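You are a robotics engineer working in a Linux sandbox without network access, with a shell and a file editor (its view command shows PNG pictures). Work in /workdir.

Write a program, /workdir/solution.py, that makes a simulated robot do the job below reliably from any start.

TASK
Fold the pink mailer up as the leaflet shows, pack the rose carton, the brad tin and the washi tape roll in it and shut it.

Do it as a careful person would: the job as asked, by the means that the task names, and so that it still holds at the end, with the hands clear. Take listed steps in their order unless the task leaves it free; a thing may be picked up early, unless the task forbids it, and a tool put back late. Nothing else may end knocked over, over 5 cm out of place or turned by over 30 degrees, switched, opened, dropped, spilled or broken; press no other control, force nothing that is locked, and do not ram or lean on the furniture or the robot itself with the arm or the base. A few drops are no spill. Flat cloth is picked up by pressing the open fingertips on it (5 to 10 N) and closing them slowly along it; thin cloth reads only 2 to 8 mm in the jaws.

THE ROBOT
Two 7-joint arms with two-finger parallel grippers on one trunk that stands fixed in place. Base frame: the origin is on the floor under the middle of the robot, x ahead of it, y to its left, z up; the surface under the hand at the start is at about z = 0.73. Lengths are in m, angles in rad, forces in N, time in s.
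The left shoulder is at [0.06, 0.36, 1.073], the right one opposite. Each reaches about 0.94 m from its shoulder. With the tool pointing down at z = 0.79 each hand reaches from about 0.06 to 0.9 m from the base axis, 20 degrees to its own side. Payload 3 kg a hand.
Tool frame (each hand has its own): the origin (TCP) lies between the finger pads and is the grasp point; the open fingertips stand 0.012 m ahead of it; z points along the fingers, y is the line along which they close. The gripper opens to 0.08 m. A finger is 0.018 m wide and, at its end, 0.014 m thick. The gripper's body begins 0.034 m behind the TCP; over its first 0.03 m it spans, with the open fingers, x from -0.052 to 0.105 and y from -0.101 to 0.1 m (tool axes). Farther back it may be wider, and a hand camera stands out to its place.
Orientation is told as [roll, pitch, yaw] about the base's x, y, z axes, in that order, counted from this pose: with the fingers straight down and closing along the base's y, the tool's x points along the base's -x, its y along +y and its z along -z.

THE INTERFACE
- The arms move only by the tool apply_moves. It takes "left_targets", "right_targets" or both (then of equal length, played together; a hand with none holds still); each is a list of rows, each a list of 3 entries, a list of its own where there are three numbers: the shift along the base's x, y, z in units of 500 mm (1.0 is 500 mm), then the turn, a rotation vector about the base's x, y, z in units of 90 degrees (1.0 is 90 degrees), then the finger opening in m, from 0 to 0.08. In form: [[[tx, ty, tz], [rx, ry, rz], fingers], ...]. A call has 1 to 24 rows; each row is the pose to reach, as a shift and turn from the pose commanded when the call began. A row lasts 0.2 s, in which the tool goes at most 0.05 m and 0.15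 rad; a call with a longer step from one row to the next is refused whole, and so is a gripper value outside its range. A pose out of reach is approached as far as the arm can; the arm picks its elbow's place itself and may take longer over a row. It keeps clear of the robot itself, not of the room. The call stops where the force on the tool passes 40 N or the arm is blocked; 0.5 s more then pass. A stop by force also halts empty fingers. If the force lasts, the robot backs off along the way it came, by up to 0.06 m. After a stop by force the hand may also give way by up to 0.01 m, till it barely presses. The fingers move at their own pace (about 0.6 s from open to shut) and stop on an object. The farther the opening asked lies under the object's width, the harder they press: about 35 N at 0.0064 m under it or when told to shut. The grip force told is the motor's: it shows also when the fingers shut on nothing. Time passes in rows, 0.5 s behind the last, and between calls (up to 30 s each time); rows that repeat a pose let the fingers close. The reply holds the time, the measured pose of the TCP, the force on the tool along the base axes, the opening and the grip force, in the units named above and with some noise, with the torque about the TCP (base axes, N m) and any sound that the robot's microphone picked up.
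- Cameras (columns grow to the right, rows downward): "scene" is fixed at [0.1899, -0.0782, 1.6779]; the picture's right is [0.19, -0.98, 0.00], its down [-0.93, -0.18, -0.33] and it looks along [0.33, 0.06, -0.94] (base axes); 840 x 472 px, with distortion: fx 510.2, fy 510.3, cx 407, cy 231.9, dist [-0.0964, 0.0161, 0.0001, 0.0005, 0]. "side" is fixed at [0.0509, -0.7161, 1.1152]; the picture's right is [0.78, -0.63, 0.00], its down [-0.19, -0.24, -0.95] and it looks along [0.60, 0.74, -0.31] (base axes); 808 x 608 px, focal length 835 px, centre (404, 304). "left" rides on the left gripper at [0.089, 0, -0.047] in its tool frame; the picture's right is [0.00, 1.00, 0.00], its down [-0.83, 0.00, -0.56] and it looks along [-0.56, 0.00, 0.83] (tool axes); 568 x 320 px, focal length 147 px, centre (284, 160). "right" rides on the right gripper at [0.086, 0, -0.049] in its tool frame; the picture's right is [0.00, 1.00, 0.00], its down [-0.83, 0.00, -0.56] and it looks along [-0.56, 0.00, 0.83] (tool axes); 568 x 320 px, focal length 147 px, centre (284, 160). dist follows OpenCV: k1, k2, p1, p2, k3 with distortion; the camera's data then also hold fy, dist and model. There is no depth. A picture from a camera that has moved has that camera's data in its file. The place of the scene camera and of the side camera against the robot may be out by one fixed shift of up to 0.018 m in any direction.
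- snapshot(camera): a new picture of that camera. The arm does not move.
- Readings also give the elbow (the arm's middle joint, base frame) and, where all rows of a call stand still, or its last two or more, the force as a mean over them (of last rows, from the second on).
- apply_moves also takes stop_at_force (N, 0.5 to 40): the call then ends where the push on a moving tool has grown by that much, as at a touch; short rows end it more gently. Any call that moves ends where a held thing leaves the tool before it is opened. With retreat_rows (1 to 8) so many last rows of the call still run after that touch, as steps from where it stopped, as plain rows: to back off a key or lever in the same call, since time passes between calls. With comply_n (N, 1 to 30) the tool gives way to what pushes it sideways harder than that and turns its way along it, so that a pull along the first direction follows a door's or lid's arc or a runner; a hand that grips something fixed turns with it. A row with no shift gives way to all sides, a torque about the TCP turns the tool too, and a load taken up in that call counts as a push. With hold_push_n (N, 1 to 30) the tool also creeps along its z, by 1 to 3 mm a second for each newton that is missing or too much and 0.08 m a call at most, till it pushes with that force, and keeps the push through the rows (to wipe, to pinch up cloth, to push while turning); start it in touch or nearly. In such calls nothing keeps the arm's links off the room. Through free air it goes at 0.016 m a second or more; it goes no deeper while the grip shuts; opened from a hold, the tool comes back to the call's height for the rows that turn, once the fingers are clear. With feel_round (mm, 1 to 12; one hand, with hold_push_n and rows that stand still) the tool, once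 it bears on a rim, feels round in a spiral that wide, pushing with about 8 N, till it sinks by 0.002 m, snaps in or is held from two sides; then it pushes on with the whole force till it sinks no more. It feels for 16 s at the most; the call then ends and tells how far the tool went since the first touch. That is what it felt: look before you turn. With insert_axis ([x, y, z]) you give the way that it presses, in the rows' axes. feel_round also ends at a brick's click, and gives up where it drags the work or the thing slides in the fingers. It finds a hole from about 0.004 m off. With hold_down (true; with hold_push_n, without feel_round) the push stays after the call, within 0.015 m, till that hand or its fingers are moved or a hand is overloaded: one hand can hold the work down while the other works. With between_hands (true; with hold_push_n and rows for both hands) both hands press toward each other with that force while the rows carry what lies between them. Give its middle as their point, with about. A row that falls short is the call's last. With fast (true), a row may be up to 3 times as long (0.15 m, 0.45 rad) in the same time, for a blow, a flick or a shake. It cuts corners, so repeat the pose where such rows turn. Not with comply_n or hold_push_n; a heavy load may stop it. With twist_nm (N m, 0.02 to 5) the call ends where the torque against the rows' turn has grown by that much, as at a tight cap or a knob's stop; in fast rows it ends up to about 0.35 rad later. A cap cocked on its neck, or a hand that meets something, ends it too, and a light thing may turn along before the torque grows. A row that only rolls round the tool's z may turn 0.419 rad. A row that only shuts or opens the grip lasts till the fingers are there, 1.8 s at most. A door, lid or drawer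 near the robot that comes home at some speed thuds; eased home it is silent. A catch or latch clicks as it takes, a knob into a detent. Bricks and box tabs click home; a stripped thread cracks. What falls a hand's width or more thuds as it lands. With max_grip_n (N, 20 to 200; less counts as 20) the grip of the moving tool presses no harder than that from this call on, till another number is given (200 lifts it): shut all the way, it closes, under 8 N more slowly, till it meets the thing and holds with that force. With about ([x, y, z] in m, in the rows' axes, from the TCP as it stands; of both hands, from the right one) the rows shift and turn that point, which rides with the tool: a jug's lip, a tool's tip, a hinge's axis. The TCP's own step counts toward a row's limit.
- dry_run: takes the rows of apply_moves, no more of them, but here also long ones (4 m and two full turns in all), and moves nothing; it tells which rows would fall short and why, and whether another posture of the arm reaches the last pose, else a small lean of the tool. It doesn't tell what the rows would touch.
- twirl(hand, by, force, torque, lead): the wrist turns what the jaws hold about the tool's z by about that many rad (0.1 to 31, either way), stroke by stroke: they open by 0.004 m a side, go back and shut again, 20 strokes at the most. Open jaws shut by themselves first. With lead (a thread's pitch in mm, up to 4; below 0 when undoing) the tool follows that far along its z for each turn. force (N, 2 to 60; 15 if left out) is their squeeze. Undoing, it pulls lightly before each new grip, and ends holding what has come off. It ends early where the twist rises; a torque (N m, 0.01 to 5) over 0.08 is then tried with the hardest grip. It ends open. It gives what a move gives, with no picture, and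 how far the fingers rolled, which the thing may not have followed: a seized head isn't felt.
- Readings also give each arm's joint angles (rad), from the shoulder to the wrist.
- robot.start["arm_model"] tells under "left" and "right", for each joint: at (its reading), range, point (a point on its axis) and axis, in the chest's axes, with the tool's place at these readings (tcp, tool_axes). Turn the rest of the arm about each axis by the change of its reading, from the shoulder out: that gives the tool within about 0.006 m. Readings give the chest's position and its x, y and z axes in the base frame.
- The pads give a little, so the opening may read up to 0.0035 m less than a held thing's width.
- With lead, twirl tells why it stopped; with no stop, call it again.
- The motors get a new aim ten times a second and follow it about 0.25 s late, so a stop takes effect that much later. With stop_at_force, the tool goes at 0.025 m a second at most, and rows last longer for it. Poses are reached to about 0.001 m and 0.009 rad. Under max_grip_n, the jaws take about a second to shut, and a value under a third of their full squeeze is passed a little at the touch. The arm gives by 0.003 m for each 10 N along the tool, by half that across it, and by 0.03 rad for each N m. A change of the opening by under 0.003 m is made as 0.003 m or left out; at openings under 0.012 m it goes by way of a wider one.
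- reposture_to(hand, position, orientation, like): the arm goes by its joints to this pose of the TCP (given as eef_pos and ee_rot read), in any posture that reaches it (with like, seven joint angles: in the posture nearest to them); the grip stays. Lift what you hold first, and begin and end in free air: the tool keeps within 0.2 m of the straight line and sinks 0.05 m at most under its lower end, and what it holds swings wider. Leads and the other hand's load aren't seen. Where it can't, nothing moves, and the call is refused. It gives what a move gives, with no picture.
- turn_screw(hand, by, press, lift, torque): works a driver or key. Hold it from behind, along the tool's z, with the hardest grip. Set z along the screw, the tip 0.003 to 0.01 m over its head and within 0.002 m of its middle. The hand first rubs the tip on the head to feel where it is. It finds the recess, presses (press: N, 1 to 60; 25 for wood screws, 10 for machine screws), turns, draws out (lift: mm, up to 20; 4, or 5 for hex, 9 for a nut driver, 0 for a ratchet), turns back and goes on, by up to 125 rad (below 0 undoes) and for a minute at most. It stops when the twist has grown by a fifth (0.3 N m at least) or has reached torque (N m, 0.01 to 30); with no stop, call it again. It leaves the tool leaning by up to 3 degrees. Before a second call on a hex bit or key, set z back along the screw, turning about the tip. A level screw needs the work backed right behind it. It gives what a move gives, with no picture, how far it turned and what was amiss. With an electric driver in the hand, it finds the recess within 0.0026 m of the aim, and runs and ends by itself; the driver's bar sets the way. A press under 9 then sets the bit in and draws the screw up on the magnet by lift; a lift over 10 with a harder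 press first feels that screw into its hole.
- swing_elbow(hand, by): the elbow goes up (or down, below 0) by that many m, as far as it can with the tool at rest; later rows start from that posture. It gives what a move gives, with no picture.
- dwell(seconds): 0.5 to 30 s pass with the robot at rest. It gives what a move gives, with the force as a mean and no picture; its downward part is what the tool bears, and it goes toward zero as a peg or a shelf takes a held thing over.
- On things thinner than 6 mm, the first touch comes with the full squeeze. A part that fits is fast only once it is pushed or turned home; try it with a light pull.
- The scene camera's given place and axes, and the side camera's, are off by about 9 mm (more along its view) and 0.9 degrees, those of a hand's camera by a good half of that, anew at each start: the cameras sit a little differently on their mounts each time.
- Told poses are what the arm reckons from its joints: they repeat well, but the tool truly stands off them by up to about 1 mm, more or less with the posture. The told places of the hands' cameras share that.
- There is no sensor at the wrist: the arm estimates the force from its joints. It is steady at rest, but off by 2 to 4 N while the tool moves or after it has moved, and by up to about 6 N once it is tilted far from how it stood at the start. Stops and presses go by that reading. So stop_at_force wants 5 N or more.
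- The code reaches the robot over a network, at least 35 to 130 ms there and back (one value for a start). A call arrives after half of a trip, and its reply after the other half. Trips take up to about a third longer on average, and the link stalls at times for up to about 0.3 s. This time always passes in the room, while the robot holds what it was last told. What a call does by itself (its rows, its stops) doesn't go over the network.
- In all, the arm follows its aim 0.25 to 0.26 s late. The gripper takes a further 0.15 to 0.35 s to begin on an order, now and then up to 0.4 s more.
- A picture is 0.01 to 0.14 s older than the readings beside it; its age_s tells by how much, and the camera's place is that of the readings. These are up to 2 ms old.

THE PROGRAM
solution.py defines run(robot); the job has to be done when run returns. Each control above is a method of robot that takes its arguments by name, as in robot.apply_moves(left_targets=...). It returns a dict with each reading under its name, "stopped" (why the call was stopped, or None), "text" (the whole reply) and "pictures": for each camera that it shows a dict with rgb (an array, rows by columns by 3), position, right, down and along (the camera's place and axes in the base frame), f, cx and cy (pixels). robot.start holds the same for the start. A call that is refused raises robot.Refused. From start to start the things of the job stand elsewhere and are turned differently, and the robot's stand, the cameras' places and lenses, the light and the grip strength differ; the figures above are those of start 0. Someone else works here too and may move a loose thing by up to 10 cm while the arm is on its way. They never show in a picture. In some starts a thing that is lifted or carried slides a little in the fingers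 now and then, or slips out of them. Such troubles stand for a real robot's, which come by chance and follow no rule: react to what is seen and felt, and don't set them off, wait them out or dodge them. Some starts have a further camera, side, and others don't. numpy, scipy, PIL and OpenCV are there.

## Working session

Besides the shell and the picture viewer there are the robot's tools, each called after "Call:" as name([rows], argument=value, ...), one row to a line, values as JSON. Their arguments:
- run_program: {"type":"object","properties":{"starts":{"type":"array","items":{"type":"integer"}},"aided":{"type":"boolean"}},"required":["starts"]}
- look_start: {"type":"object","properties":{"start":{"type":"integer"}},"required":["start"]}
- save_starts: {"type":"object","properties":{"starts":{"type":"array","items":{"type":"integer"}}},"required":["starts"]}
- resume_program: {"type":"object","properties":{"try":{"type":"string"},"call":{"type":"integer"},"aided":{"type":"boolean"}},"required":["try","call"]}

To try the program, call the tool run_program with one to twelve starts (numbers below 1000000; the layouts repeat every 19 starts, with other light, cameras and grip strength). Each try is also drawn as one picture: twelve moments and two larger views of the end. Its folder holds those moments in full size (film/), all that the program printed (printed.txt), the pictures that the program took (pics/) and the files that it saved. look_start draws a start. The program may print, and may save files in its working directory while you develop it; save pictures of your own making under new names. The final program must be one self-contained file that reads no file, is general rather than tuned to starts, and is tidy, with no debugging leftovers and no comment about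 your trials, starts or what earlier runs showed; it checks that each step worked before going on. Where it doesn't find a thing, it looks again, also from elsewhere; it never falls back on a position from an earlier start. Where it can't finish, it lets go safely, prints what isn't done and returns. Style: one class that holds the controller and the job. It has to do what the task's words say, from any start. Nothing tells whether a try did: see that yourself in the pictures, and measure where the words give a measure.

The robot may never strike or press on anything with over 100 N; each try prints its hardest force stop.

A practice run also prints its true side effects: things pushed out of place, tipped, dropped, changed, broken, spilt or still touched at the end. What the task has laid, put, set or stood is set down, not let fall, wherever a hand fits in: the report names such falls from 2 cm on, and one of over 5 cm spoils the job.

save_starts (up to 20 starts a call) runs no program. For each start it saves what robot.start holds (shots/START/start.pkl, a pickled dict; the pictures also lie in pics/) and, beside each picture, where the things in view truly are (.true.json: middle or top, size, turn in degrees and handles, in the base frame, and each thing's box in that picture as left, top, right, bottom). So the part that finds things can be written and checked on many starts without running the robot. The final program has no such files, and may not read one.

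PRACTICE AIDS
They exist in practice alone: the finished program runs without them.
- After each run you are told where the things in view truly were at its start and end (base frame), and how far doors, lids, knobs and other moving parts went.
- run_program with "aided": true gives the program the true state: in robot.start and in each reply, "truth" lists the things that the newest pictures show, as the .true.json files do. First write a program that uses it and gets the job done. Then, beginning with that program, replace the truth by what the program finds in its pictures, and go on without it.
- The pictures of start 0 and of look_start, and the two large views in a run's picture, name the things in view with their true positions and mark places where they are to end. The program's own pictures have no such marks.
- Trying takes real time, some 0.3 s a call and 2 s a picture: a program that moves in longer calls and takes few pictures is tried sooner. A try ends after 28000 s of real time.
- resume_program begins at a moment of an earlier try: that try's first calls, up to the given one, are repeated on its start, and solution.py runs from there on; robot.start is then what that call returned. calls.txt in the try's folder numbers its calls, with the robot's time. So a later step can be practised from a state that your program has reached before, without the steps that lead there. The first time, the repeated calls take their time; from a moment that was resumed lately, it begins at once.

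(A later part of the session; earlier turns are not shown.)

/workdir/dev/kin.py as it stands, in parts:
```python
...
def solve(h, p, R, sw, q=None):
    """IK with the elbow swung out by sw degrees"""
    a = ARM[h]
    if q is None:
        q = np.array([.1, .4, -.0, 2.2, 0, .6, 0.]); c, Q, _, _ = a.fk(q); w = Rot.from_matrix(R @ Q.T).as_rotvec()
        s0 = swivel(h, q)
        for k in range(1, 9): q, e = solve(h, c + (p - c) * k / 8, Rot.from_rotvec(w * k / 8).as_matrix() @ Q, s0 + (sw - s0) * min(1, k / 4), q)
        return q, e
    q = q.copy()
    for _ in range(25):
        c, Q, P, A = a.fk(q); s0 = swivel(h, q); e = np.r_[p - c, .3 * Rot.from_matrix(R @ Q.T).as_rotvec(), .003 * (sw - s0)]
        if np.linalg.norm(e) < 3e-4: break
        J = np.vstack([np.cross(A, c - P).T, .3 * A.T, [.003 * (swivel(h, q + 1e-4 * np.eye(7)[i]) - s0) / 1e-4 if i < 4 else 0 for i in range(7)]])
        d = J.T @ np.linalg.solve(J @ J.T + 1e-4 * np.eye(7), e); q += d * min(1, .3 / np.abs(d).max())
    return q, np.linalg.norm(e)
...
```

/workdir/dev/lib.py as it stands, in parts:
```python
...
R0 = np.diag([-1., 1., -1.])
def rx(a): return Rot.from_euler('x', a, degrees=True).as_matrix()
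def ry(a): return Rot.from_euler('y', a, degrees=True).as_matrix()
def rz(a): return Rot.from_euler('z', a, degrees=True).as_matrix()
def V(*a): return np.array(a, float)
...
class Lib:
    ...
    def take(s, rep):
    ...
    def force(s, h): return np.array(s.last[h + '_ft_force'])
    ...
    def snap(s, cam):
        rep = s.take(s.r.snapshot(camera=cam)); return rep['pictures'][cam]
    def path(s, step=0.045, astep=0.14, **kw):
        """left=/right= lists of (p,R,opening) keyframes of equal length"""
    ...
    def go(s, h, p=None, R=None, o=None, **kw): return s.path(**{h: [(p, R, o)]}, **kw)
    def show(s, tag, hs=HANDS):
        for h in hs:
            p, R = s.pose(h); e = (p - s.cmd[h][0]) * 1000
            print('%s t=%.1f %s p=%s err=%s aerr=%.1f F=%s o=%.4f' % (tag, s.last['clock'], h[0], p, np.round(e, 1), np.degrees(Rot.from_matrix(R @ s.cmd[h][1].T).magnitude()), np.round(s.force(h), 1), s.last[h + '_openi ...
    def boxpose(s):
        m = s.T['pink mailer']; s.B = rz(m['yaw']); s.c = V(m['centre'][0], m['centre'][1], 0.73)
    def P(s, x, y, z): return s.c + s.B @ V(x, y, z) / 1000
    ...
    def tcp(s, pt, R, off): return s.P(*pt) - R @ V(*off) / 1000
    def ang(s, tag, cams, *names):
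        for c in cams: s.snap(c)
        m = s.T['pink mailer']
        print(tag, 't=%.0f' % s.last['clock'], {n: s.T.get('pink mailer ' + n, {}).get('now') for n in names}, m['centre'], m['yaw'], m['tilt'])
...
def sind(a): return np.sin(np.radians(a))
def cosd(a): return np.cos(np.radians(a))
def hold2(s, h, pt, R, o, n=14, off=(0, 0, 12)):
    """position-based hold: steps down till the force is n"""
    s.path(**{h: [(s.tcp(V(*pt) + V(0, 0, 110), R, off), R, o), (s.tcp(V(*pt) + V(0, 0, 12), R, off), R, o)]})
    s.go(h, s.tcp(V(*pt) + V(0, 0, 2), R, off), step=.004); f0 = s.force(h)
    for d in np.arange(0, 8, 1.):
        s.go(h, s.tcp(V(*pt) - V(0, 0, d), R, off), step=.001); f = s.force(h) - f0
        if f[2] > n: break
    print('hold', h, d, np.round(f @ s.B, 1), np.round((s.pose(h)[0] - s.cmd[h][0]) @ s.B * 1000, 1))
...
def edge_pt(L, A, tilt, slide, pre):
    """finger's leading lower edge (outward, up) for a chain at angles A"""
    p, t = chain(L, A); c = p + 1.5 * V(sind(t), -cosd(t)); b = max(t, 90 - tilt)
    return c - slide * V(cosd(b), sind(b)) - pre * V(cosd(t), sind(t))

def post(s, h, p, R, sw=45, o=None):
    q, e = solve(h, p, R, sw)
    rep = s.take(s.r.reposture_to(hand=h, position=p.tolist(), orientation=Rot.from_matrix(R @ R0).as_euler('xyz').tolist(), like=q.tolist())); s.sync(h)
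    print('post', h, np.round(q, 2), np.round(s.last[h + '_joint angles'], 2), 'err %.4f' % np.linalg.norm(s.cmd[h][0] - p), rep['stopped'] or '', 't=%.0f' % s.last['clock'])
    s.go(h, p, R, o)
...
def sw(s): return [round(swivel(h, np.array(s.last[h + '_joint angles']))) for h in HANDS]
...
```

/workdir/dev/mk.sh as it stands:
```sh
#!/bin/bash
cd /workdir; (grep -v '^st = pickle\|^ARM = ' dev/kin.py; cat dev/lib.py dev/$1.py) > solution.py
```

Call:
run_program(starts=[13], aided=true)

```text
start 13: the program ran to its end; ended at 120 s after 80 calls; force stops 0; side effects: swap box right inner is still touched; picture: runs/012_start13/film.png
truly, at the start (base frame, m): pink mailer middle [0.475, -0.059, 0.731], turned -173.0 degrees; rose carton middle [0.489, 0.405, 0.746], turned -5.0 degrees; pink mailer inside top [0.476, -0.063, 0.733], turned -173.0 degrees; brad tin middle [0.471, 0.317, 0.746], turned -11.0 degrees; washi tape roll middle [0.454, 0.229, 0.746], turned -11.0 degrees; small project board middle [0.471, 0.317, 0.733], turned -11.0 degrees; pink mailer right outer wall middle [0.366, -0.072, 0.731], turned to -0.0 degrees (shut 90.0, open 0.0); pink mailer right front ear middle [0.365, 0.005, 0.731], turned to -0.0 degrees (shut 90.0, open 0.0); pink mailer right wall top middle [0.336, -0.076, 0.731], turned to -0.0 degrees (shut 90.0, open 0.0); pink mailer front wall middle [0.466, 0.018, 0.731], turned to 0.0 degrees (shut 90.0, open 0.0); pink mailer right back ear middle [0.383, -0.147, 0.731], turned to 0.0 degrees (shut 90.0, open 0.0); pink mailer right inner wall middle [0.307, -0.079, 0.731], turned to -0.0 degrees (shut 90.0, open 0.0); pink mailer back wall middle [0.484, -0.137, 0.731], turned to -0.0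 degrees (shut 90.0, open 0.0); pink mailer left outer wall middle [0.584, -0.046, 0.731], turned to -0.0 degrees (shut 90.0, open 0.0); pink mailer left front ear middle [0.568, 0.029, 0.731], turned to -0.0 degrees (shut 90.0, open 0.0); pink mailer right lid wing middle [0.403, -0.224, 0.731], turned to 0.0 degrees (shut 90.0, open 0.0)
truly, at the end (base frame, m): pink mailer middle [0.476, -0.06, 0.732], turned -173.0 degrees; rose carton middle [0.489, 0.405, 0.746], turned -5.0 degrees; pink mailer inside top [0.476, -0.064, 0.733], turned -173.0 degrees; brad tin middle [0.471, 0.317, 0.746], turned -11.0 degrees; washi tape roll middle [0.454, 0.229, 0.746], turned -11.0 degrees; pink mailer right wall top middle [0.337, -0.077, 0.731], turned to -0.2 degrees (shut 90.0, open 0.0); pink mailer right inner wall middle [0.308, -0.08, 0.731], turned to 0.3 degrees (shut 90.0, open 0.0); pink mailer right outer wall middle [0.366, -0.073, 0.732], turned to -0.1 degrees (shut 90.0, open 0.0); pink mailer right front ear middle [0.365, 0.004, 0.732], turned to 0.0 degrees (shut 90.0, open 0.0); pink mailer right back ear middle [0.384, -0.148, 0.732], turned to 0.0 degrees (shut 90.0, open 0.0); pink mailer front wall middle [0.466, 0.017, 0.732], turned to 0.9 degrees (shut 90.0, open 0.0); pink mailer back wall middle [0.485, -0.137, 0.732], turned to -0.1 degrees (shut 90.0, open 0.0); pink mailer right lid wing middle [0.404, -0.225, 0.732], turned to 0.0 degrees (shut 90.0, open 0.0); pink mailer lid middle [0.495, -0.213, 0.732], turned to 0.1 degrees (shut 90.0, open 0.0); pink mailer left back ear middle [0.586, -0.123, 0.732], turned to 0.0 degrees (shut 90.0, open 0.0); pink mailer left lid wing middle [0.585, -0.202, 0.732], turned to 0.0 degrees (shut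 90.0, open 0.0)
truly, parts that move: pink mailer right outer wall turns from 90 (shut) to 0 (open) degrees: -0 at the start, -0.1 to -0 on the way, -0.1 at the end; pink mailer right front ear turns from 90 (shut) to 0 (open) degrees: -0 at the start, -0 to -0 on the way, 0 at the end; pink mailer right wall top turns from 90 (shut) to 0 (open) degrees: -0 at the start, -0.2 to -0 on the way, -0.2 at the end; pink mailer front wall turns from 90 (shut) to 0 (open) degrees: 0 at the start, 0 to 0.9 on the way, 0.9 at the end; pink mailer right back ear turns from 90 (shut) to 0 (open) degrees: 0 at the start, 0 to 0 on the way, 0 at the end; pink mailer right inner wall turns from 90 (shut) to 0 (open) degrees: -0 at the start, -0 to 0.3 on the way, 0.3 at the end; pink mailer back wall turns from 90 (shut) to 0 (open) degrees: -0 at the start, -0.1 to -0 on the way, -0.1 at the end; pink mailer left outer wall turns from 90 (shut) to 0 (open) degrees: -0 at the start, -0 to -0 on the way, 0 at the end
0.0534 0.7433] err=[-0.2  2.7  0.9] aerr=0.4 F=[-0.7  9.9  1.9] o=0.0600
 t=22.8 r p=[ 0.4775 -0.0819  0.7475] err=[-0.3  0.2  6.3] aerr=0.4 F=[-3.2 -3.4 15.5] o=0.0799
10 t=24 {'front wall': 0.9} [0.476, -0.06, 0.731] -173.0 0
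    [-0.4214 -0.1498 -5.8   ]
25 t=26 {'front wall': 0.9} [0.476, -0.06, 0.731] -173.0 0
    [ 1.6351  1.0083 -3.8   ]
45 t=28 {'front wall': 0.9} [0.476, -0.06, 0.731] -173.0 0
    [ 0.5851 -0.9786 -4.6   ]
70 t=31 {'front wall': 0.9} [0.476, -0.06, 0.731] -173.0 0
    [ 2.1975 -0.9751 -5.3   ]
rel t=33 {'front wall': 0.9} [0.476, -0.06, 0.731] -173.0 0
90 t=38 {'front wall': 0.9} [0.476, -0.06, 0.731] -173.0 0
    [ 1.0796 -0.2333 -3.4   ]
rel t=40 {'front wall': 0.9} [0.476, -0.06, 0.731] -173.0 0
110 t=45 {'front wall': 0.9} [0.476, -0.06, 0.731] -173.0 0
    [ 1.3043 -0.8654 -5.6   ]
rel t=47 {'front wall': 0.9} [0.476, -0.06, 0.731] -173.0 0
118 t=51 {'front wall': 0.9} [0.476, -0.06, 0.731] -173.0 0
    [ 2.5197 -0.8131 -5.3   ]
rel t=53 {'front wall': 0.9} [0.476, -0.06, 0.731] -173.0 0
rel20 t=74 {'front wall': 0.9} [0.476, -0.06, 0.731] -173.0 0
hold left 5.0 [ 1.2 -4.5 15.6] [-0.3 -0.2  6.6]
pre [-2.222   6.5194  0.1   ] [5, 36]
 t=98.3 l p=[ 0.3306 -0.0716  0.7478] err=[0.4 0.1 6.6] aerr=0.3 F=[-1.4  5.3 14.9] o=0.0499
 t=98.3 r p=[ 0.4866 -0.3199  0.7429] err=[ 0.1 -3.3  0.5] aerr=0.3 F=[ 2.4 -6.4  0.2] o=0.0298
4 t=100 {'back wall': -0.1, 'lid': 0.1, 'tuck flap': 0.4, 'right outer wall': -0.1, 'right wall top': -0.2} [0.475, -0.059, 0.732] -173.0 0
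12 t=102 {'back wall': -0.1, 'lid': 0.1, 'tuck flap': 0.4, 'right outer wall': -0.1, 'right wall top': -0.2} [0.475, -0.059, 0.732] -173.0 0
30 t=105 {'back wall': -0.1, 'lid': 0.1, 'tuck flap': 0.4, 'right outer wall': -0.1, 'right wall top': -0.2} [0.475, -0.059, 0.732] -173.0 0
60 t=108 {'back wall': -0.1, 'lid': 0.1, 'tuck flap': 0.4, 'right outer wall': -0.1, 'right wall top': -0.2} [0.475, -0.059, 0.732] -173.0 0
95 t=110 {'back wall': -0.1, 'lid': 0.1, 'tuck flap': 0.4, 'right outer wall': -0.1, 'right wall top': -0.2} [0.476, -0.059, 0.732] -173.0 0
rel t=113 {'back wall': -0.1, 'lid': 0.1, 'tuck flap': 0.4, 'right outer wall': -0.1, 'right wall top': -0.2} [0.476, -0.059, 0.732] -173.0 0
115 t=117 {'back wall': -0.1, 'lid': 0.1, 'tuck flap': 0.4, 'right outer wall': -0.1, 'right wall top': -0.2} [0.476, -0.059, 0.732] -173.0 0
rel t=120 {'back wall': -0.1, 'lid': 0.1, 'tuck flap': 0.4, 'right outer wall': -0.1, 'right wall top': -0.2} [0.476, -0.06, 0.732] -173.0 0
```

```bash
cd /workdir; cat > dev/e6.py <<'EOF'
def front(s, tests):
    B = s.B; h = 'left'; X = 25; off = (0, -54, 12)
    RL = lambda t: B @ rx(t) @ rz(180) @ R0
    s.post('left', s.P(0, -200, 160), RL(0)); s.post('right', s.P(0, 80, 160), B @ rx(-15) @ rz(-90) @ R0)
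    s.hold2('right', (10, 30, 3), B @ rx(-15) @ rz(-90) @ R0, 0.08, n=14, off=(8, 0, 11.5))
    def key(a, back=0, up=0):
        tilt = np.interp(a, [0, 20, 50, 90], [-1.5, -1.5, 10, 15]); R = RL(tilt)
        u, z = edge_pt([52.5], [a], tilt, np.interp(a, [0, 15, 60, 90], [-.4, -.4, 8, 10]), np.interp(a, [0, 10, 25, 45], [2.5, 3.5, 3.5, 0]))
        return (s.tcp((X, -51.5 - u - back, z + up), R, off), R, 0.08)
    def arc(a0, a1, d=3): s.path(**{h: [key(a) for a in np.linspace(a0, a1, int(abs(a1 - a0) / d) + 2)[1:]]})
    s.go(h, *key(0, 30, 120)); s.go(h, *key(0, 8, 15)); s.go(h, *key(0, 8), step=.004); f0 = s.force(h)
    s.go(h, *key(0), step=.002); print('pre', (s.force(h) - f0) @ B, s.sw()); s.show('')
    N = ('front wall',); a0 = 0
    for a in (10, 25, 45):
        arc(a0, a); a0 = a; s.ang(str(a), [h], *N); print('   ', (s.force(h) - f0) @ B)
    for a in tests:
        arc(a0, a); s.ang(str(a), [h], *N); print('   ', (s.force(h) - f0) @ B); a0 = a - 45; arc(a, a0, 8); s.ang('rel', [h], *N)
    s.take(s.r.dwell(seconds=20)); s.ang('rel20', [h], *N)
    s.go(h, *key(a0, 20, 100)); s.go(h, s.P(50, -220, 200), R0)
    s.go('right', s.cmd['right'][0] + V(0, 0, .1)); s.go('right', s.P(0, 250, 150))
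def back(s, tests):
    B = s.B; h = 'right'; X = 40; off = (0, -54, 12)
    Rh = B @ ry(15) @ rz(180) @ R0
    s.post('left', s.P(150, -5, 150), Rh); s.post(h, s.P(X, 310, 130), B @ R0)
    s.hold2('left', (150, -5, 3), Rh, 0.05, n=14, off=(8, 0, 11.5))
    def key(a, back=0, up=0):
        tilt = np.interp(a, [0, 5, 25, 60, 90], [-1.5, -1.5, 15, 20, 20]); R = B @ rx(-tilt) @ R0
        e = min(a, 27); A = [a, .7 * e, .25 * e]
        u, z = edge_pt([53, 99.6, 46], A, tilt, np.interp(a, [0, 8, 45, 70, 110], [-.4, -.4, 12, 30, 15]), np.interp(a, [0, 10, 30], [2, 1, 0]))
        return (s.tcp((X, 51.5 + u + back, z + up), R, off), R, 0.08)
    def arc(a0, a1, d=2): s.path(**{h: [key(a) for a in np.linspace(a0, a1, int(abs(a1 - a0) / d) + 2)[1:]]})
    s.go(h, *key(0, 0, 120)); s.go(h, *key(0, 8, 15)); s.go(h, *key(0, 8), step=.004); f0 = s.force(h)
    s.go(h, *key(0), step=.002); print('pre', (s.force(h) - f0) @ B)
    N = ('back wall', 'lid', 'tuck flap', 'right outer wall', 'right wall top'); a0 = 0
    for a in (4, 12, 30, 60):
        arc(a0, a, 1 if a < 13 else 3); a0 = a; s.ang(str(a), ['left', 'side'], *N)
    for a in tests:
        arc(a0, a, 4); s.ang(str(a), ['left', 'side'], *N); a0 = a - 55; arc(a, a0, 8); s.ang('rel', ['left', 'side'], *N)
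def run(robot):
    s = Lib(robot); s.boxpose()
    front(s, (70, 90, 110, 118)); back(s, (95, 115))
EOF
dev/mk.sh e6
```

```text
(no output)
```

Call:
run_program(starts=[13], aided=true)

```text
start 13: the program crashed; ended at 81 s after 47 calls; force stops 1, the hardest at 58 N; side effects: none; picture: runs/013_start13/film.png
truly, at the start (base frame, m): pink mailer middle [0.475, -0.059, 0.731], turned -173.0 degrees; rose carton middle [0.489, 0.405, 0.746], turned -5.0 degrees; pink mailer inside top [0.476, -0.063, 0.733], turned -173.0 degrees; brad tin middle [0.471, 0.317, 0.746], turned -11.0 degrees; washi tape roll middle [0.454, 0.229, 0.746], turned -11.0 degrees; small project board middle [0.471, 0.317, 0.733], turned -11.0 degrees; pink mailer right outer wall middle [0.366, -0.072, 0.731], turned to -0.0 degrees (shut 90.0, open 0.0); pink mailer right front ear middle [0.365, 0.005, 0.731], turned to -0.0 degrees (shut 90.0, open 0.0); pink mailer right wall top middle [0.336, -0.076, 0.731], turned to -0.0 degrees (shut 90.0, open 0.0); pink mailer front wall middle [0.466, 0.018, 0.731], turned to 0.0 degrees (shut 90.0, open 0.0); pink mailer right back ear middle [0.383, -0.147, 0.731], turned to 0.0 degrees (shut 90.0, open 0.0); pink mailer right inner wall middle [0.307, -0.079, 0.731], turned to -0.0 degrees (shut 90.0, open 0.0); pink mailer back wall middle [0.484, -0.137, 0.731], turned to -0.0 degrees (shut 90.0, open 0.0); pink mailer left outer wall middle [0.584, -0.046, 0.731], turned to -0.0 degrees (shut 90.0, open 0.0); pink mailer left front ear middle [0.568, 0.029, 0.731], turned to -0.0 degrees (shut 90.0, open 0.0); pink mailer right lid wing middle [0.403, -0.224, 0.731], turned to 0.0 degrees (shut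 90.0, open 0.0)
truly, at the end (base frame, m): pink mailer middle [0.479, -0.078, 0.731], turned -172.0 degrees; rose carton middle [0.489, 0.405, 0.746], turned -5.0 degrees; pink mailer inside top [0.48, -0.082, 0.733], turned -172.0 degrees; brad tin middle [0.471, 0.317, 0.746], turned -11.0 degrees; washi tape roll middle [0.454, 0.229, 0.746], turned -11.0 degrees; pink mailer right wall top middle [0.341, -0.096, 0.732], turned to -0.0 degrees (shut 90.0, open 0.0); pink mailer right inner wall middle [0.312, -0.1, 0.732], turned to -0.0 degrees (shut 90.0, open 0.0); pink mailer tuck flap middle [0.509, -0.303, 0.732], turned to -0.0 degrees (shut 90.0, open 0.0); pink mailer right outer wall middle [0.37, -0.093, 0.732], turned to 0.5 degrees (shut 90.0, open 0.0); pink mailer right front ear middle [0.368, -0.016, 0.738], turned to -0.0 degrees (shut 90.0, open 0.0); pink mailer lid middle [0.5, -0.231, 0.732], turned to 0.1 degrees (shut 90.0, open 0.0); pink mailer right back ear middle [0.388, -0.167, 0.732], turned to 0.1 degrees (shut 90.0, open 0.0); pink mailer right lid wing middle [0.409, -0.244, 0.732], turned to 0.0 degrees (shut 90.0, open 0.0); pink mailer left lid wing middle [0.59, -0.22, 0.732], turned to 0.0 degrees (shut 90.0, open 0.0); pink mailer front wall middle [0.469, -0.002, 0.738], turned to 14.9 degrees (shut 90.0, open 0.0); pink mailer back wall middle [0.49, -0.156, 0.731], turned to -0.0 degrees (shut 90.0, open 0.0)
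truly, parts that move: pink mailer right outer wall turns from 90 (shut) to 0 (open) degrees: -0 at the start, -0 to 0.5 on the way, 0.5 at the end; pink mailer right front ear turns from 90 (shut) to 0 (open) degrees: -0 at the start, -0 to -0 on the way, -0 at the end; pink mailer right wall top turns from 90 (shut) to 0 (open) degrees: -0 at the start, -0 to -0 on the way, -0 at the end; pink mailer front wall turns from 90 (shut) to 0 (open) degrees: 0 at the start, 0 to 35.9 on the way, 14.9 at the end; pink mailer right back ear turns from 90 (shut) to 0 (open) degrees: 0 at the start, 0 to 0.1 on the way, 0.1 at the end; pink mailer right inner wall turns from 90 (shut) to 0 (open) degrees: -0 at the start, -0 to -0 on the way, -0 at the end; pink mailer back wall turns from 90 (shut) to 0 (open) degrees: -0 at the start, -0 to 1.1 on the way, -0 at the end; pink mailer left outer wall turns from 90 (shut) to 0 (open) degrees: -0 at the start, -0 to 0.4 on the way, 0.4 at the end
 t=22.2 r p=[ 0.4679 -0.0851  0.7474] err=[-0.3  0.2  6.2] aerr=0.2 F=[-1.7 -4.2 15.8] o=0.0797
10 t=24 {'front wall': 6.2} [0.476, -0.061, 0.731] -173.0 0
    [ 0.3258 -7.1933 -2.5   ]
25 t=26 {'front wall': 14.5} [0.476, -0.061, 0.732] -173.0 1
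    [ 2.3022 -9.1488 -3.6   ]
45 t=28 {'front wall': 35.9} [0.476, -0.061, 0.731] -173.0 0
    [ 0.0455 -9.4762 -0.3   ]
   STOP stopped in row 4 (right hand): the force on the tool passed its limit at 58 N (the readings are from after the stop); the commanded pose is now the measured one
70 t=29 {'front wall': 14.9} [0.478, -0.078, 0.731] -172.0 0
    [ 1.5985  0.7105 -2.    ]
rel t=31 {'front wall': 14.9} [0.478, -0.078, 0.731] -172.0 0
90 t=36 {'front wall': 14.9} [0.478, -0.078, 0.731] -172.0 0
    [ 0.0853  0.6948 -2.6   ]
rel t=38 {'front wall': 14.9} [0.479, -0.078, 0.731] -172.0 0
110 t=43 {'front wall': 14.9} [0.479, -0.078, 0.731] -172.0 0
    [-0.7209  0.693  -1.4   ]
rel t=45 {'front wall': 14.9} [0.479, -0.078, 0.732] -172.0 0
118 t=49 {'front wall': 14.9} [0.479, -0.078, 0.731] -172.0 0
    [-0.6808 -0.6217 -2.4   ]
rel t=51 {'front wall': 14.9} [0.479, -0.078, 0.732] -172.0 0
rel20 t=72 {'front wall': 14.9} [0.479, -0.078, 0.731] -172.0 0
post left [-0.27  0.81  1.37  2.33 -1.33  1.06  2.08] [-0.25  0.73  1.34  2.33 -1.28  1.    2.06] err 0.0004  t=80
Traceback (most recent call last):
  File "solution.py", line 218, in run
    front(s, (70, 90, 110, 118)); back(s, (95, 115))
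                                  ~~~~^^^^^^^^^^^^^^
  File "solution.py", line 201, in back
    s.post('left', s.P(150, -5, 150), Rh); s.post(h, s.P(X, 310, 130), B @ R0)
                                           ~~~~~~^^^^^^^^^^^^^^^^^^^^^^^^^^^^^
  File "solution.py", line 172, in post
    rep = s.take(s.r.reposture_to(hand=h, position=p.tolist(), orientation=Rot.from_matrix(R @ R0).as_euler('xyz').tolist(), like=q.tolist())); s.sync(h)
                 ~~~~~~~~~~~~~~~~^^^^^^^^^^^^^^^^^^^^^^^^^^^^^^^^^^^^^^^^^^^^^^^^^^^^^^^^^^^^^^^^^^^^^^^^^^^^^^^^^^^^^^^^^^^^^^^^^^^^^^^^^^^^
Refused: it found no way there; nothing moved
```

```bash
cd /workdir; head -5 runs/013_start13/printed.txt; ls runs/013_start13/film runs/013_start13/pics | head -60; sed -n 18,30p runs/013_start13/calls.txt | cut -c1-200
```

```text
post left [-1.04  0.79  1.49  2.48 -1.07  0.94  1.36] [-1.04  0.83  1.5   2.48 -1.1   0.97  1.39] err 0.0003  t=3
post right [-1.07  0.8   1.39  2.46 -0.91  0.69 -0.69] [-1.06  0.77  1.39  2.46 -0.88  0.67 -0.71] err 0.0001  t=8
hold right 5.0 [ 2.4  2.2 16. ] [ 0.2 -0.1  6.2]
pre [ 0.4669 -9.3264  2.9   ] [48, 39]
 t=22.2 l p=[0.4308 0.0945 0.7446] err=[-0.5  2.5  0.8] aerr=0.3 F=[-0.8 10.8  3. ] o=0.0787
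runs/013_start13/film:
00_0s.png
01_8s.png
02_13s.png
03_19s.png
04_25s.png
05_31s.png
06_36s.png
07_43s.png
08_49s.png
09_72s.png
10_78s.png
11_81s.png

runs/013_start13/pics:
000_left.json
000_left.png
000_right.json
000_right.png
000_scene.json
000_scene.png
000_side.json
000_side.png
021_left.json
021_left.png
024_left.json
024_left.png
026_left.json
026_left.png
028_left.json
028_left.png
031_left.json
031_left.png
034_left.json
034_left.png
036_left.json
036_left.png
039_left.json
039_left.png
041_left.json
041_left.png
044_left.json
044_left.png
046_left.json
046_left.png
049_left.json
049_left.png
18 23.7 s snapshot
19 25.5 s apply_moves
20 25.6 s snapshot
21 27.6 s apply_moves
22 27.7 s snapshot
23 29.1 s apply_moves
24 29.2 s snapshot
25 31.0 s apply_moves
26 31.1 s snapshot
27 36.1 s apply_moves
28 36.2 s snapshot
29 38.0 s apply_moves
30 38.1 s snapshot
```

View /workdir/runs/013_start13/film.png

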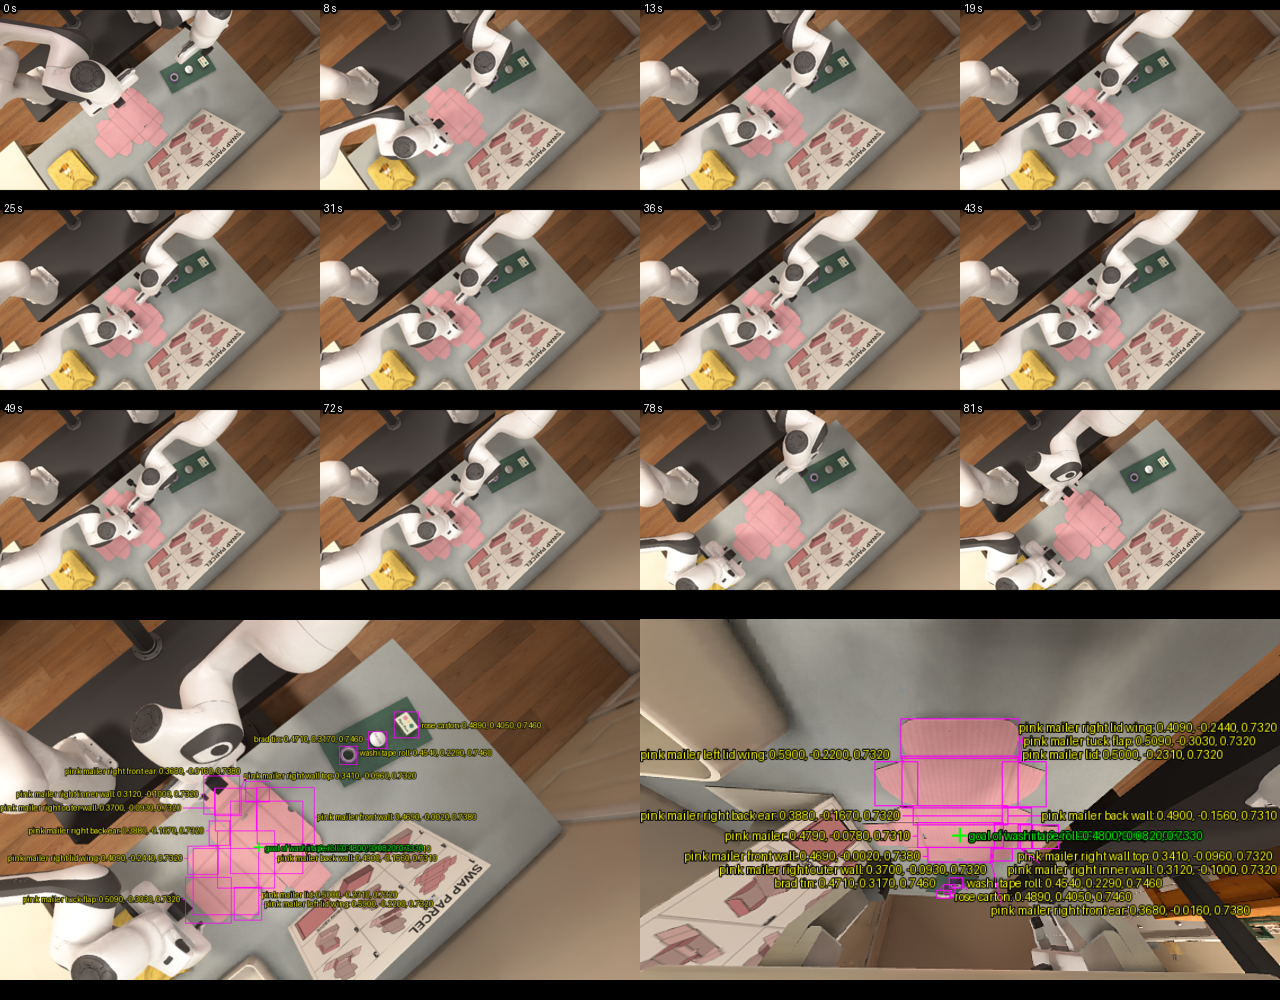

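```bash
cd /workdir; python3 -c "
import cv2,numpy as np
a=cv2.imread('runs/013_start13/pics/026_left.png'); b=cv2.imread('runs/013_start13/film/04_25s.png')[150:330,170:420]
cv2.imwrite('v/a.png',np.vstack([cv2.resize(a,None,fx=1.6,fy=1.6,interpolation=cv2.INTER_CUBIC)[:,:900],cv2.resize(b,(900,648),interpolation=cv2.INTER_CUBIC)]))"
```

```text
(no output)
```

View /workdir/v/a.png

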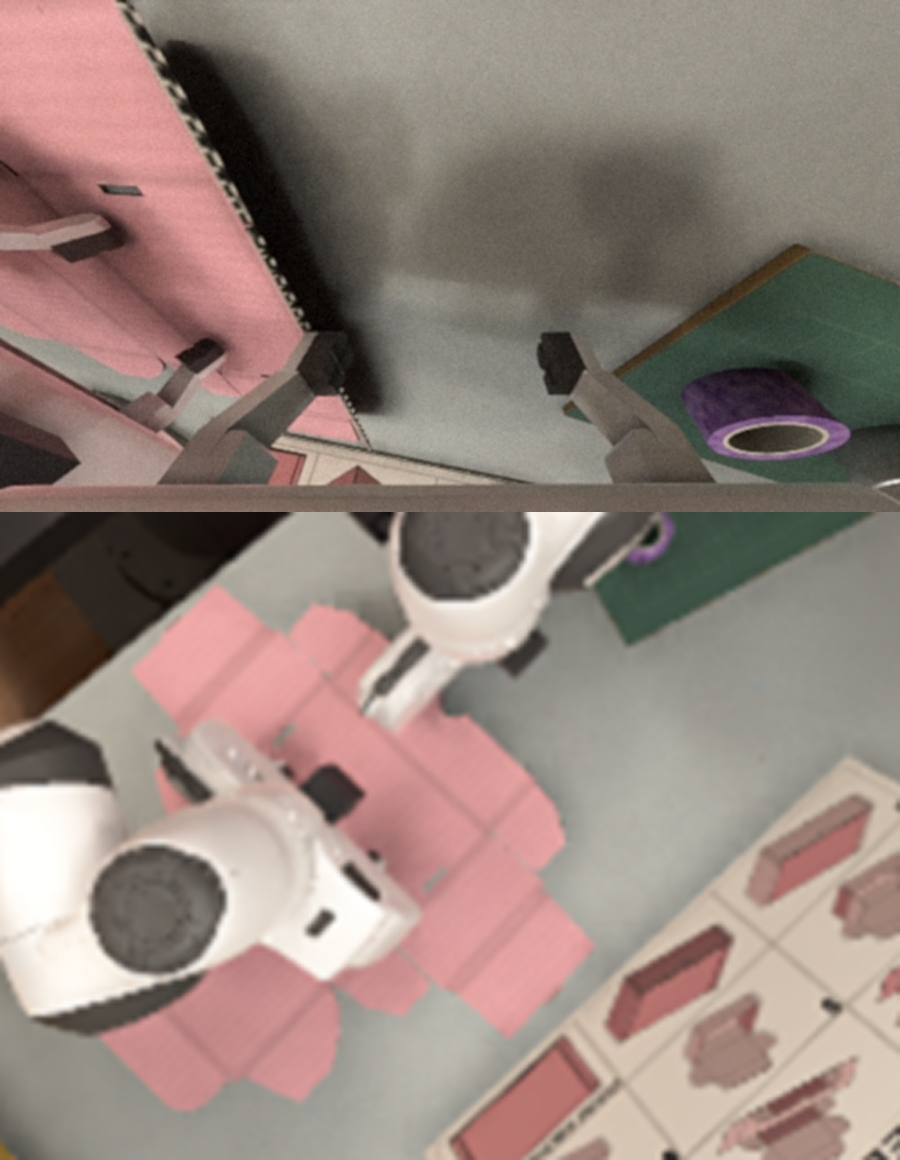

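```bash
cd /workdir; cat > dev/e8.py <<'EOF'
def run(robot):
    class W:
        pass
    robot.start.update({k: v for k, v in robot.dwell(seconds=.5).items() if k != 'pictures'})
    s = Lib(robot); s.B = rz(-173); s.c = V(.475, -.059, .73)
    B = s.B; h = 'left'; X = 25; off = (0, -54, 12)
    RL = lambda t: B @ rx(t) @ rz(180) @ R0
    def key(a, back=0, up=0):
        tilt = np.interp(a, [0, 20, 50, 90], [-1.5, -1.5, 10, 15]); R = RL(tilt)
        u, z = edge_pt([52.5], [a], tilt, np.interp(a, [0, 15, 60, 90], [-.4, -.4, 8, 10]), np.interp(a, [0, 10, 25, 45], [2.5, 3.5, 3.5, 0]))
        return (s.tcp((X, -51.5 - u - back, z + up), R, off), R, 0.08)
    s.cmd[h] = list(key(45))
    for a in (47, 49, 51, 53, 55, 57):
        r = s.go(h, *key(a)); s.ang(str(a), ['side', 'left'], 'front wall'); s.show('')
        if r['stopped']: break
EOF
dev/mk.sh e8
```

```text
(no output)
```

Call:
resume_program(try="013_start13", call=21, aided=true)

```text
start 13: the program ran to its end; ended at 35 s after 19 calls; force stops 0; side effects: swap box is still touched; swap box front is still touched; picture: runs/014_start13/film.png
truly, at the start (base frame, m): pink mailer middle [0.475, -0.059, 0.731], turned -173.0 degrees; rose carton middle [0.489, 0.405, 0.746], turned -5.0 degrees; pink mailer inside top [0.476, -0.063, 0.733], turned -173.0 degrees; brad tin middle [0.471, 0.317, 0.746], turned -11.0 degrees; washi tape roll middle [0.454, 0.229, 0.746], turned -11.0 degrees; small project board middle [0.471, 0.317, 0.733], turned -11.0 degrees; pink mailer right outer wall middle [0.366, -0.072, 0.731], turned to -0.0 degrees (shut 90.0, open 0.0); pink mailer right front ear middle [0.365, 0.005, 0.731], turned to -0.0 degrees (shut 90.0, open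 0.0); pink mailer right wall top middle [0.336, -0.076, 0.731], turned to -0.0 degrees (shut 90.0, open 0.0); pink mailer front wall middle [0.466, 0.018, 0.731], turned to 0.0 degrees (shut 90.0, open 0.0); pink mailer right back ear middle [0.383, -0.147, 0.731], turned to 0.0 degrees (shut 90.0, open 0.0); pink mailer right inner wall middle [0.307, -0.079, 0.731], turned to -0.0 degrees (shut 90.0, open 0.0); pink mailer back wall middle [0.484, -0.137, 0.731], turned to -0.0 degrees (shut 90.0, open 0.0); pink mailer left outer wall middle [0.584, -0.046, 0.731], turned to -0.0 degrees (shut 90.0, open 0.0); pink mailer left front ear middle [0.568, 0.029, 0.731], turned to -0.0 degrees (shut 90.0, open 0.0); pink mailer right lid wing middle [0.403, -0.224, 0.731], turned to 0.0 degrees (shut 90.0, open 0.0)
truly, at the end (base frame, m): pink mailer middle [0.476, -0.061, 0.731], turned -173.0 degrees; rose carton middle [0.489, 0.405, 0.746], turned -5.0 degrees; pink mailer inside top [0.477, -0.065, 0.733], turned -173.0 degrees; brad tin middle [0.471, 0.317, 0.746], turned -11.0 degrees; washi tape roll middle [0.454, 0.229, 0.746], turned -11.0 degrees; pink mailer back wall middle [0.485, -0.139, 0.732], turned to 0.2 degrees (shut 90.0, open 0.0); pink mailer front wall middle [0.468, 0.006, 0.752], turned to 51.2 degrees (shut 90.0, open 0.0); pink mailer right outer wall middle [0.367, -0.074, 0.732], turned to 0.2 degrees (shut 90.0, open 0.0); pink mailer right front ear middle [0.367, -0.006, 0.751], turned to 0.0 degrees (shut 90.0, open 0.0); pink mailer right back ear middle [0.384, -0.149, 0.732], turned to 0.0 degrees (shut 90.0, open 0.0); pink mailer left outer wall middle [0.585, -0.048, 0.732], turned to 0.1 degrees (shut 90.0, open 0.0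); pink mailer left back ear middle [0.587, -0.125, 0.732], turned to 0.0 degrees (shut 90.0, open 0.0); pink mailer lid middle [0.494, -0.215, 0.732], turned to -0.0 degrees (shut 90.0, open 0.0); pink mailer right wall top middle [0.337, -0.078, 0.732], turned to -0.0 degrees (shut 90.0, open 0.0); pink mailer left front ear middle [0.57, 0.018, 0.751], turned to -0.0 degrees (shut 90.0, open 0.0); pink mailer left wall top middle [0.615, -0.045, 0.732], turned to -0.0 degrees (shut 90.0, open 0.0)
truly, parts that move: pink mailer right outer wall turns from 90 (shut) to 0 (open) degrees: -0 at the start, -0 to 0.2 on the way, 0.2 at the end; pink mailer right front ear turns from 90 (shut) to 0 (open) degrees: -0 at the start, -0 to -0 on the way, 0 at the end; pink mailer right wall top turns from 90 (shut) to 0 (open) degrees: -0 at the start, -0 to -0 on the way, -0 at the end; pink mailer front wall turns from 90 (shut) to 0 (open) degrees: 0 at the start, 0 to 52.2 on the way, 51.2 at the end; pink mailer right back ear turns from 90 (shut) to 0 (open) degrees: 0 at the start, 0 to 0 on the way, 0 at the end; pink mailer right inner wall turns from 90 (shut) to 0 (open) degrees: -0 at the start, -0 to -0 on the way, -0 at the end; pink mailer back wall turns from 90 (shut) to 0 (open) degrees: -0 at the start, -0 to 1.1 on the way, 0.2 at the end; pink mailer left outer wall turns from 90 (shut) to 0 (open) degrees: -0 at the start, -0 to 0.1 on the way, 0.1 at the end
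47 t=30 {'front wall': 37.6} [0.476, -0.061, 0.731] -173.0 0
 t=29.5 l p=[0.4329 0.0833 0.7675] err=[0.1 3.7 0.6] aerr=0.2 F=[-1.9 10.9  1.8] o=0.0785
 t=29.5 r p=[ 0.4689 -0.0864  0.7472] err=[0. 0. 0.] aerr=0.0 F=[-0.8 -4.5 17.4] o=0.0799
49 t=31 {'front wall': 39.8} [0.476, -0.061, 0.731] -173.0 0
 t=30.6 l p=[0.433  0.0816 0.768 ] err=[0.  3.4 0.9] aerr=0.2 F=[-3.3 12.6  3. ] o=0.0785
 t=30.6 r p=[ 0.4689 -0.0865  0.7472] err=[ 0.  -0.1  0. ] aerr=0.0 F=[-0.7 -5.3 17.7] o=0.0799
51 t=32 {'front wall': 41.8} [0.476, -0.061, 0.731] -173.0 0
 t=31.6 l p=[0.4335 0.0802 0.7685] err=[0.4 3.4 1. ] aerr=0.3 F=[-3.8 15.1  4.8] o=0.0782
 t=31.6 r p=[ 0.4689 -0.0865  0.7472] err=[ 0.  -0.1  0. ] aerr=0.0 F=[-0.7 -4.5 17.4] o=0.0799
53 t=33 {'front wall': 44.6} [0.476, -0.061, 0.731] -173.0 0
 t=32.6 l p=[0.4336 0.0789 0.77  ] err=[0.3 3.6 2. ] aerr=0.4 F=[-0.9 15.2  5.9] o=0.0782
 t=32.6 r p=[ 0.4689 -0.0865  0.7472] err=[ 0.  -0.1  0. ] aerr=0.0 F=[-0.5 -4.5 17.2] o=0.0799
55 t=34 {'front wall': 46.6} [0.476, -0.061, 0.731] -173.0 0
 t=33.6 l p=[0.4339 0.0771 0.7708] err=[0.4 3.3 2.3] aerr=0.6 F=[-1.2 15.3  4.6] o=0.0782
 t=33.6 r p=[ 0.4689 -0.0865  0.7472] err=[ 0.  -0.1  0. ] aerr=0.0 F=[-0.5 -4.8 17.7] o=0.0799
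57 t=35 {'front wall': 51.5} [0.476, -0.061, 0.731] -173.0 0
 t=34.6 l p=[0.4343 0.0753 0.7721] err=[0.6 3.1 3.1] aerr=0.5 F=[-1.9 16.4  5.7] o=0.0785
 t=34.6 r p=[ 0.469  -0.0865  0.7472] err=[ 0.1 -0.1  0. ] aerr=0.0 F=[-0.4 -4.7 17.1] o=0.0799
```

```bash
cd /workdir
python3 - <<'EOF'
s=open('/workdir/dev/kin.py').read()
s=s.replace("s0 + (sw - s0) * min(1, k / 4), q)\n        return q, e","s0 + (sw - s0) * min(1, k / 4), q)\n        q[6] = (q[6] + 3.93) % (2 * np.pi) - 3.93\n        return q, e")
open('/workdir/dev/kin.py','w').write(s)
EOF
cat > dev/e6.py <<'EOF'
def stroke(s, h, key, a0, a1, d=3): return s.path(**{h: [key(a) for a in np.linspace(a0, a1, int(abs(a1 - a0) / d) + 2)[1:]]})
def front(s, tests):
    B = s.B; h = 'left'; X = 25; off = (0, -54, 12); N = ('front wall',)
    RL = lambda t: B @ rx(t) @ rz(180) @ R0
    s.post('left', s.P(0, -200, 160), RL(0)); s.post('right', s.P(0, 80, 160), B @ rx(-15) @ rz(-90) @ R0)
    s.hold2('right', (10, 30, 3), B @ rx(-15) @ rz(-90) @ R0, 0.08, n=14, off=(8, 0, 11.5))
    def at(u, z, tilt=-1.5): R = RL(tilt); return (s.tcp((X, -51.5 - u, z), R, off), R, 0.08)
    def k1(a): return at(50 * cosd(a) + 1.7 * sind(a), 1.5 + 50 * sind(a) - 1.7 * cosd(a))
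    s.go(h, *at(70, 120)); s.go(h, *at(60, 12)); s.go(h, *at(60, -.2), step=.004); f0 = s.force(h)
    s.go(h, *k1(0), step=.002); print('pre', (s.force(h) - f0) @ B, s.sw()); a0 = 0
    for a in (10, 30, 52):
        stroke(s, h, k1, a0, a); a0 = a; s.ang(str(a), [h], *N); print('   ', (s.force(h) - f0) @ B)
    s.path(left=[at(48, 45), at(62, 30), at(60, 8)]); s.ang('rel', [h], *N)
    def k2(a):
        tilt = np.interp(a, [20, 50, 90], [0, 8, 15])
        return at(*edge_pt([52.5], [a], tilt, np.interp(a, [20, 65], [13, 9]), 0), tilt)
    s.go(h, *k2(20), step=.005); a0 = 20
    for a in (40, 60):
        stroke(s, h, k2, a0, a); a0 = a; s.ang(str(a), [h], *N); print('   ', (s.force(h) - f0) @ B)
    for a in tests:
        stroke(s, h, k2, a0, a); s.ang(str(a), [h], *N); print('   ', (s.force(h) - f0) @ B); a0 = a - 45; stroke(s, h, k2, a, a0, 8); s.ang('rel', [h], *N)
    s.take(s.r.dwell(seconds=20)); s.ang('rel20', [h], *N)
    s.go(h, *at(40, 150))
    s.go('right', s.cmd['right'][0] + V(0, 0, .1)); s.go('right', s.P(0, 250, 150))
def back(s, tests):
    s.boxpose(); B = s.B; h = 'right'; X = 40; off = (0, -54, 12); L = [53, 99.6, 46]
    Rh = B @ ry(15) @ rz(180) @ R0
    s.post('left', s.P(150, -5, 150), Rh, 20); s.post(h, s.P(X, 310, 130), B @ R0)
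    s.hold2('left', (150, -5, 3), Rh, 0.05, n=14, off=(8, 0, 11.5))
    def at(u, z, tilt=-1.5): R = B @ rx(-tilt) @ R0; return (s.tcp((X, 51.5 + u, z), R, off), R, 0.08)
    def curl(a): e = min(a, 27); return [a, .75 * e, .28 * e]
    def k1(a): return at(*edge_pt(L, curl(a), 0, 0, 2))
    s.go(h, *at(210, 120)); s.go(h, *at(206, 12)); s.go(h, *at(206, -.2), step=.004); f0 = s.force(h)
    s.go(h, *k1(0), step=.002); print('pre', (s.force(h) - f0) @ B)
    N = ('back wall', 'lid', 'tuck flap', 'right outer wall', 'right wall top'); a0 = 0
    for a in (4, 12, 30, 50):
        stroke(s, h, k1, a0, a, 1 if a < 13 else 2); a0 = a; s.ang(str(a), ['left', 'side'], *N)
    s.path(right=[at(160, 160), at(215, 130)]); s.ang('rel', ['left', 'side'], *N)
    def k2(a):
        tilt = np.interp(a, [0, 25, 60], [0, 18, 20])
        return at(*edge_pt(L, [a + 20] + curl(a)[1:], tilt, np.interp(a, [0, 45], [15, 20]), 0), tilt)
    s.path(right=[at(215, 50), at(195, 50)]); a0 = 0
    for a in (20, 45):
        stroke(s, h, k2, a0, a, 2); a0 = a; s.ang(str(a + 20), ['left', 'side'], *N)
    for a in tests:
        stroke(s, h, k2, a0, a - 20, 4); s.ang(str(a), ['left', 'side'], *N); a0 = 27; stroke(s, h, k2, a - 20, a0, 8); s.ang('rel', ['left', 'side'], *N)
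def run(robot):
    s = Lib(robot); s.boxpose()
    front(s, (90, 110, 118)); back(s, (100, 115))
EOF
dev/mk.sh e6
```

```text
(no output)
```

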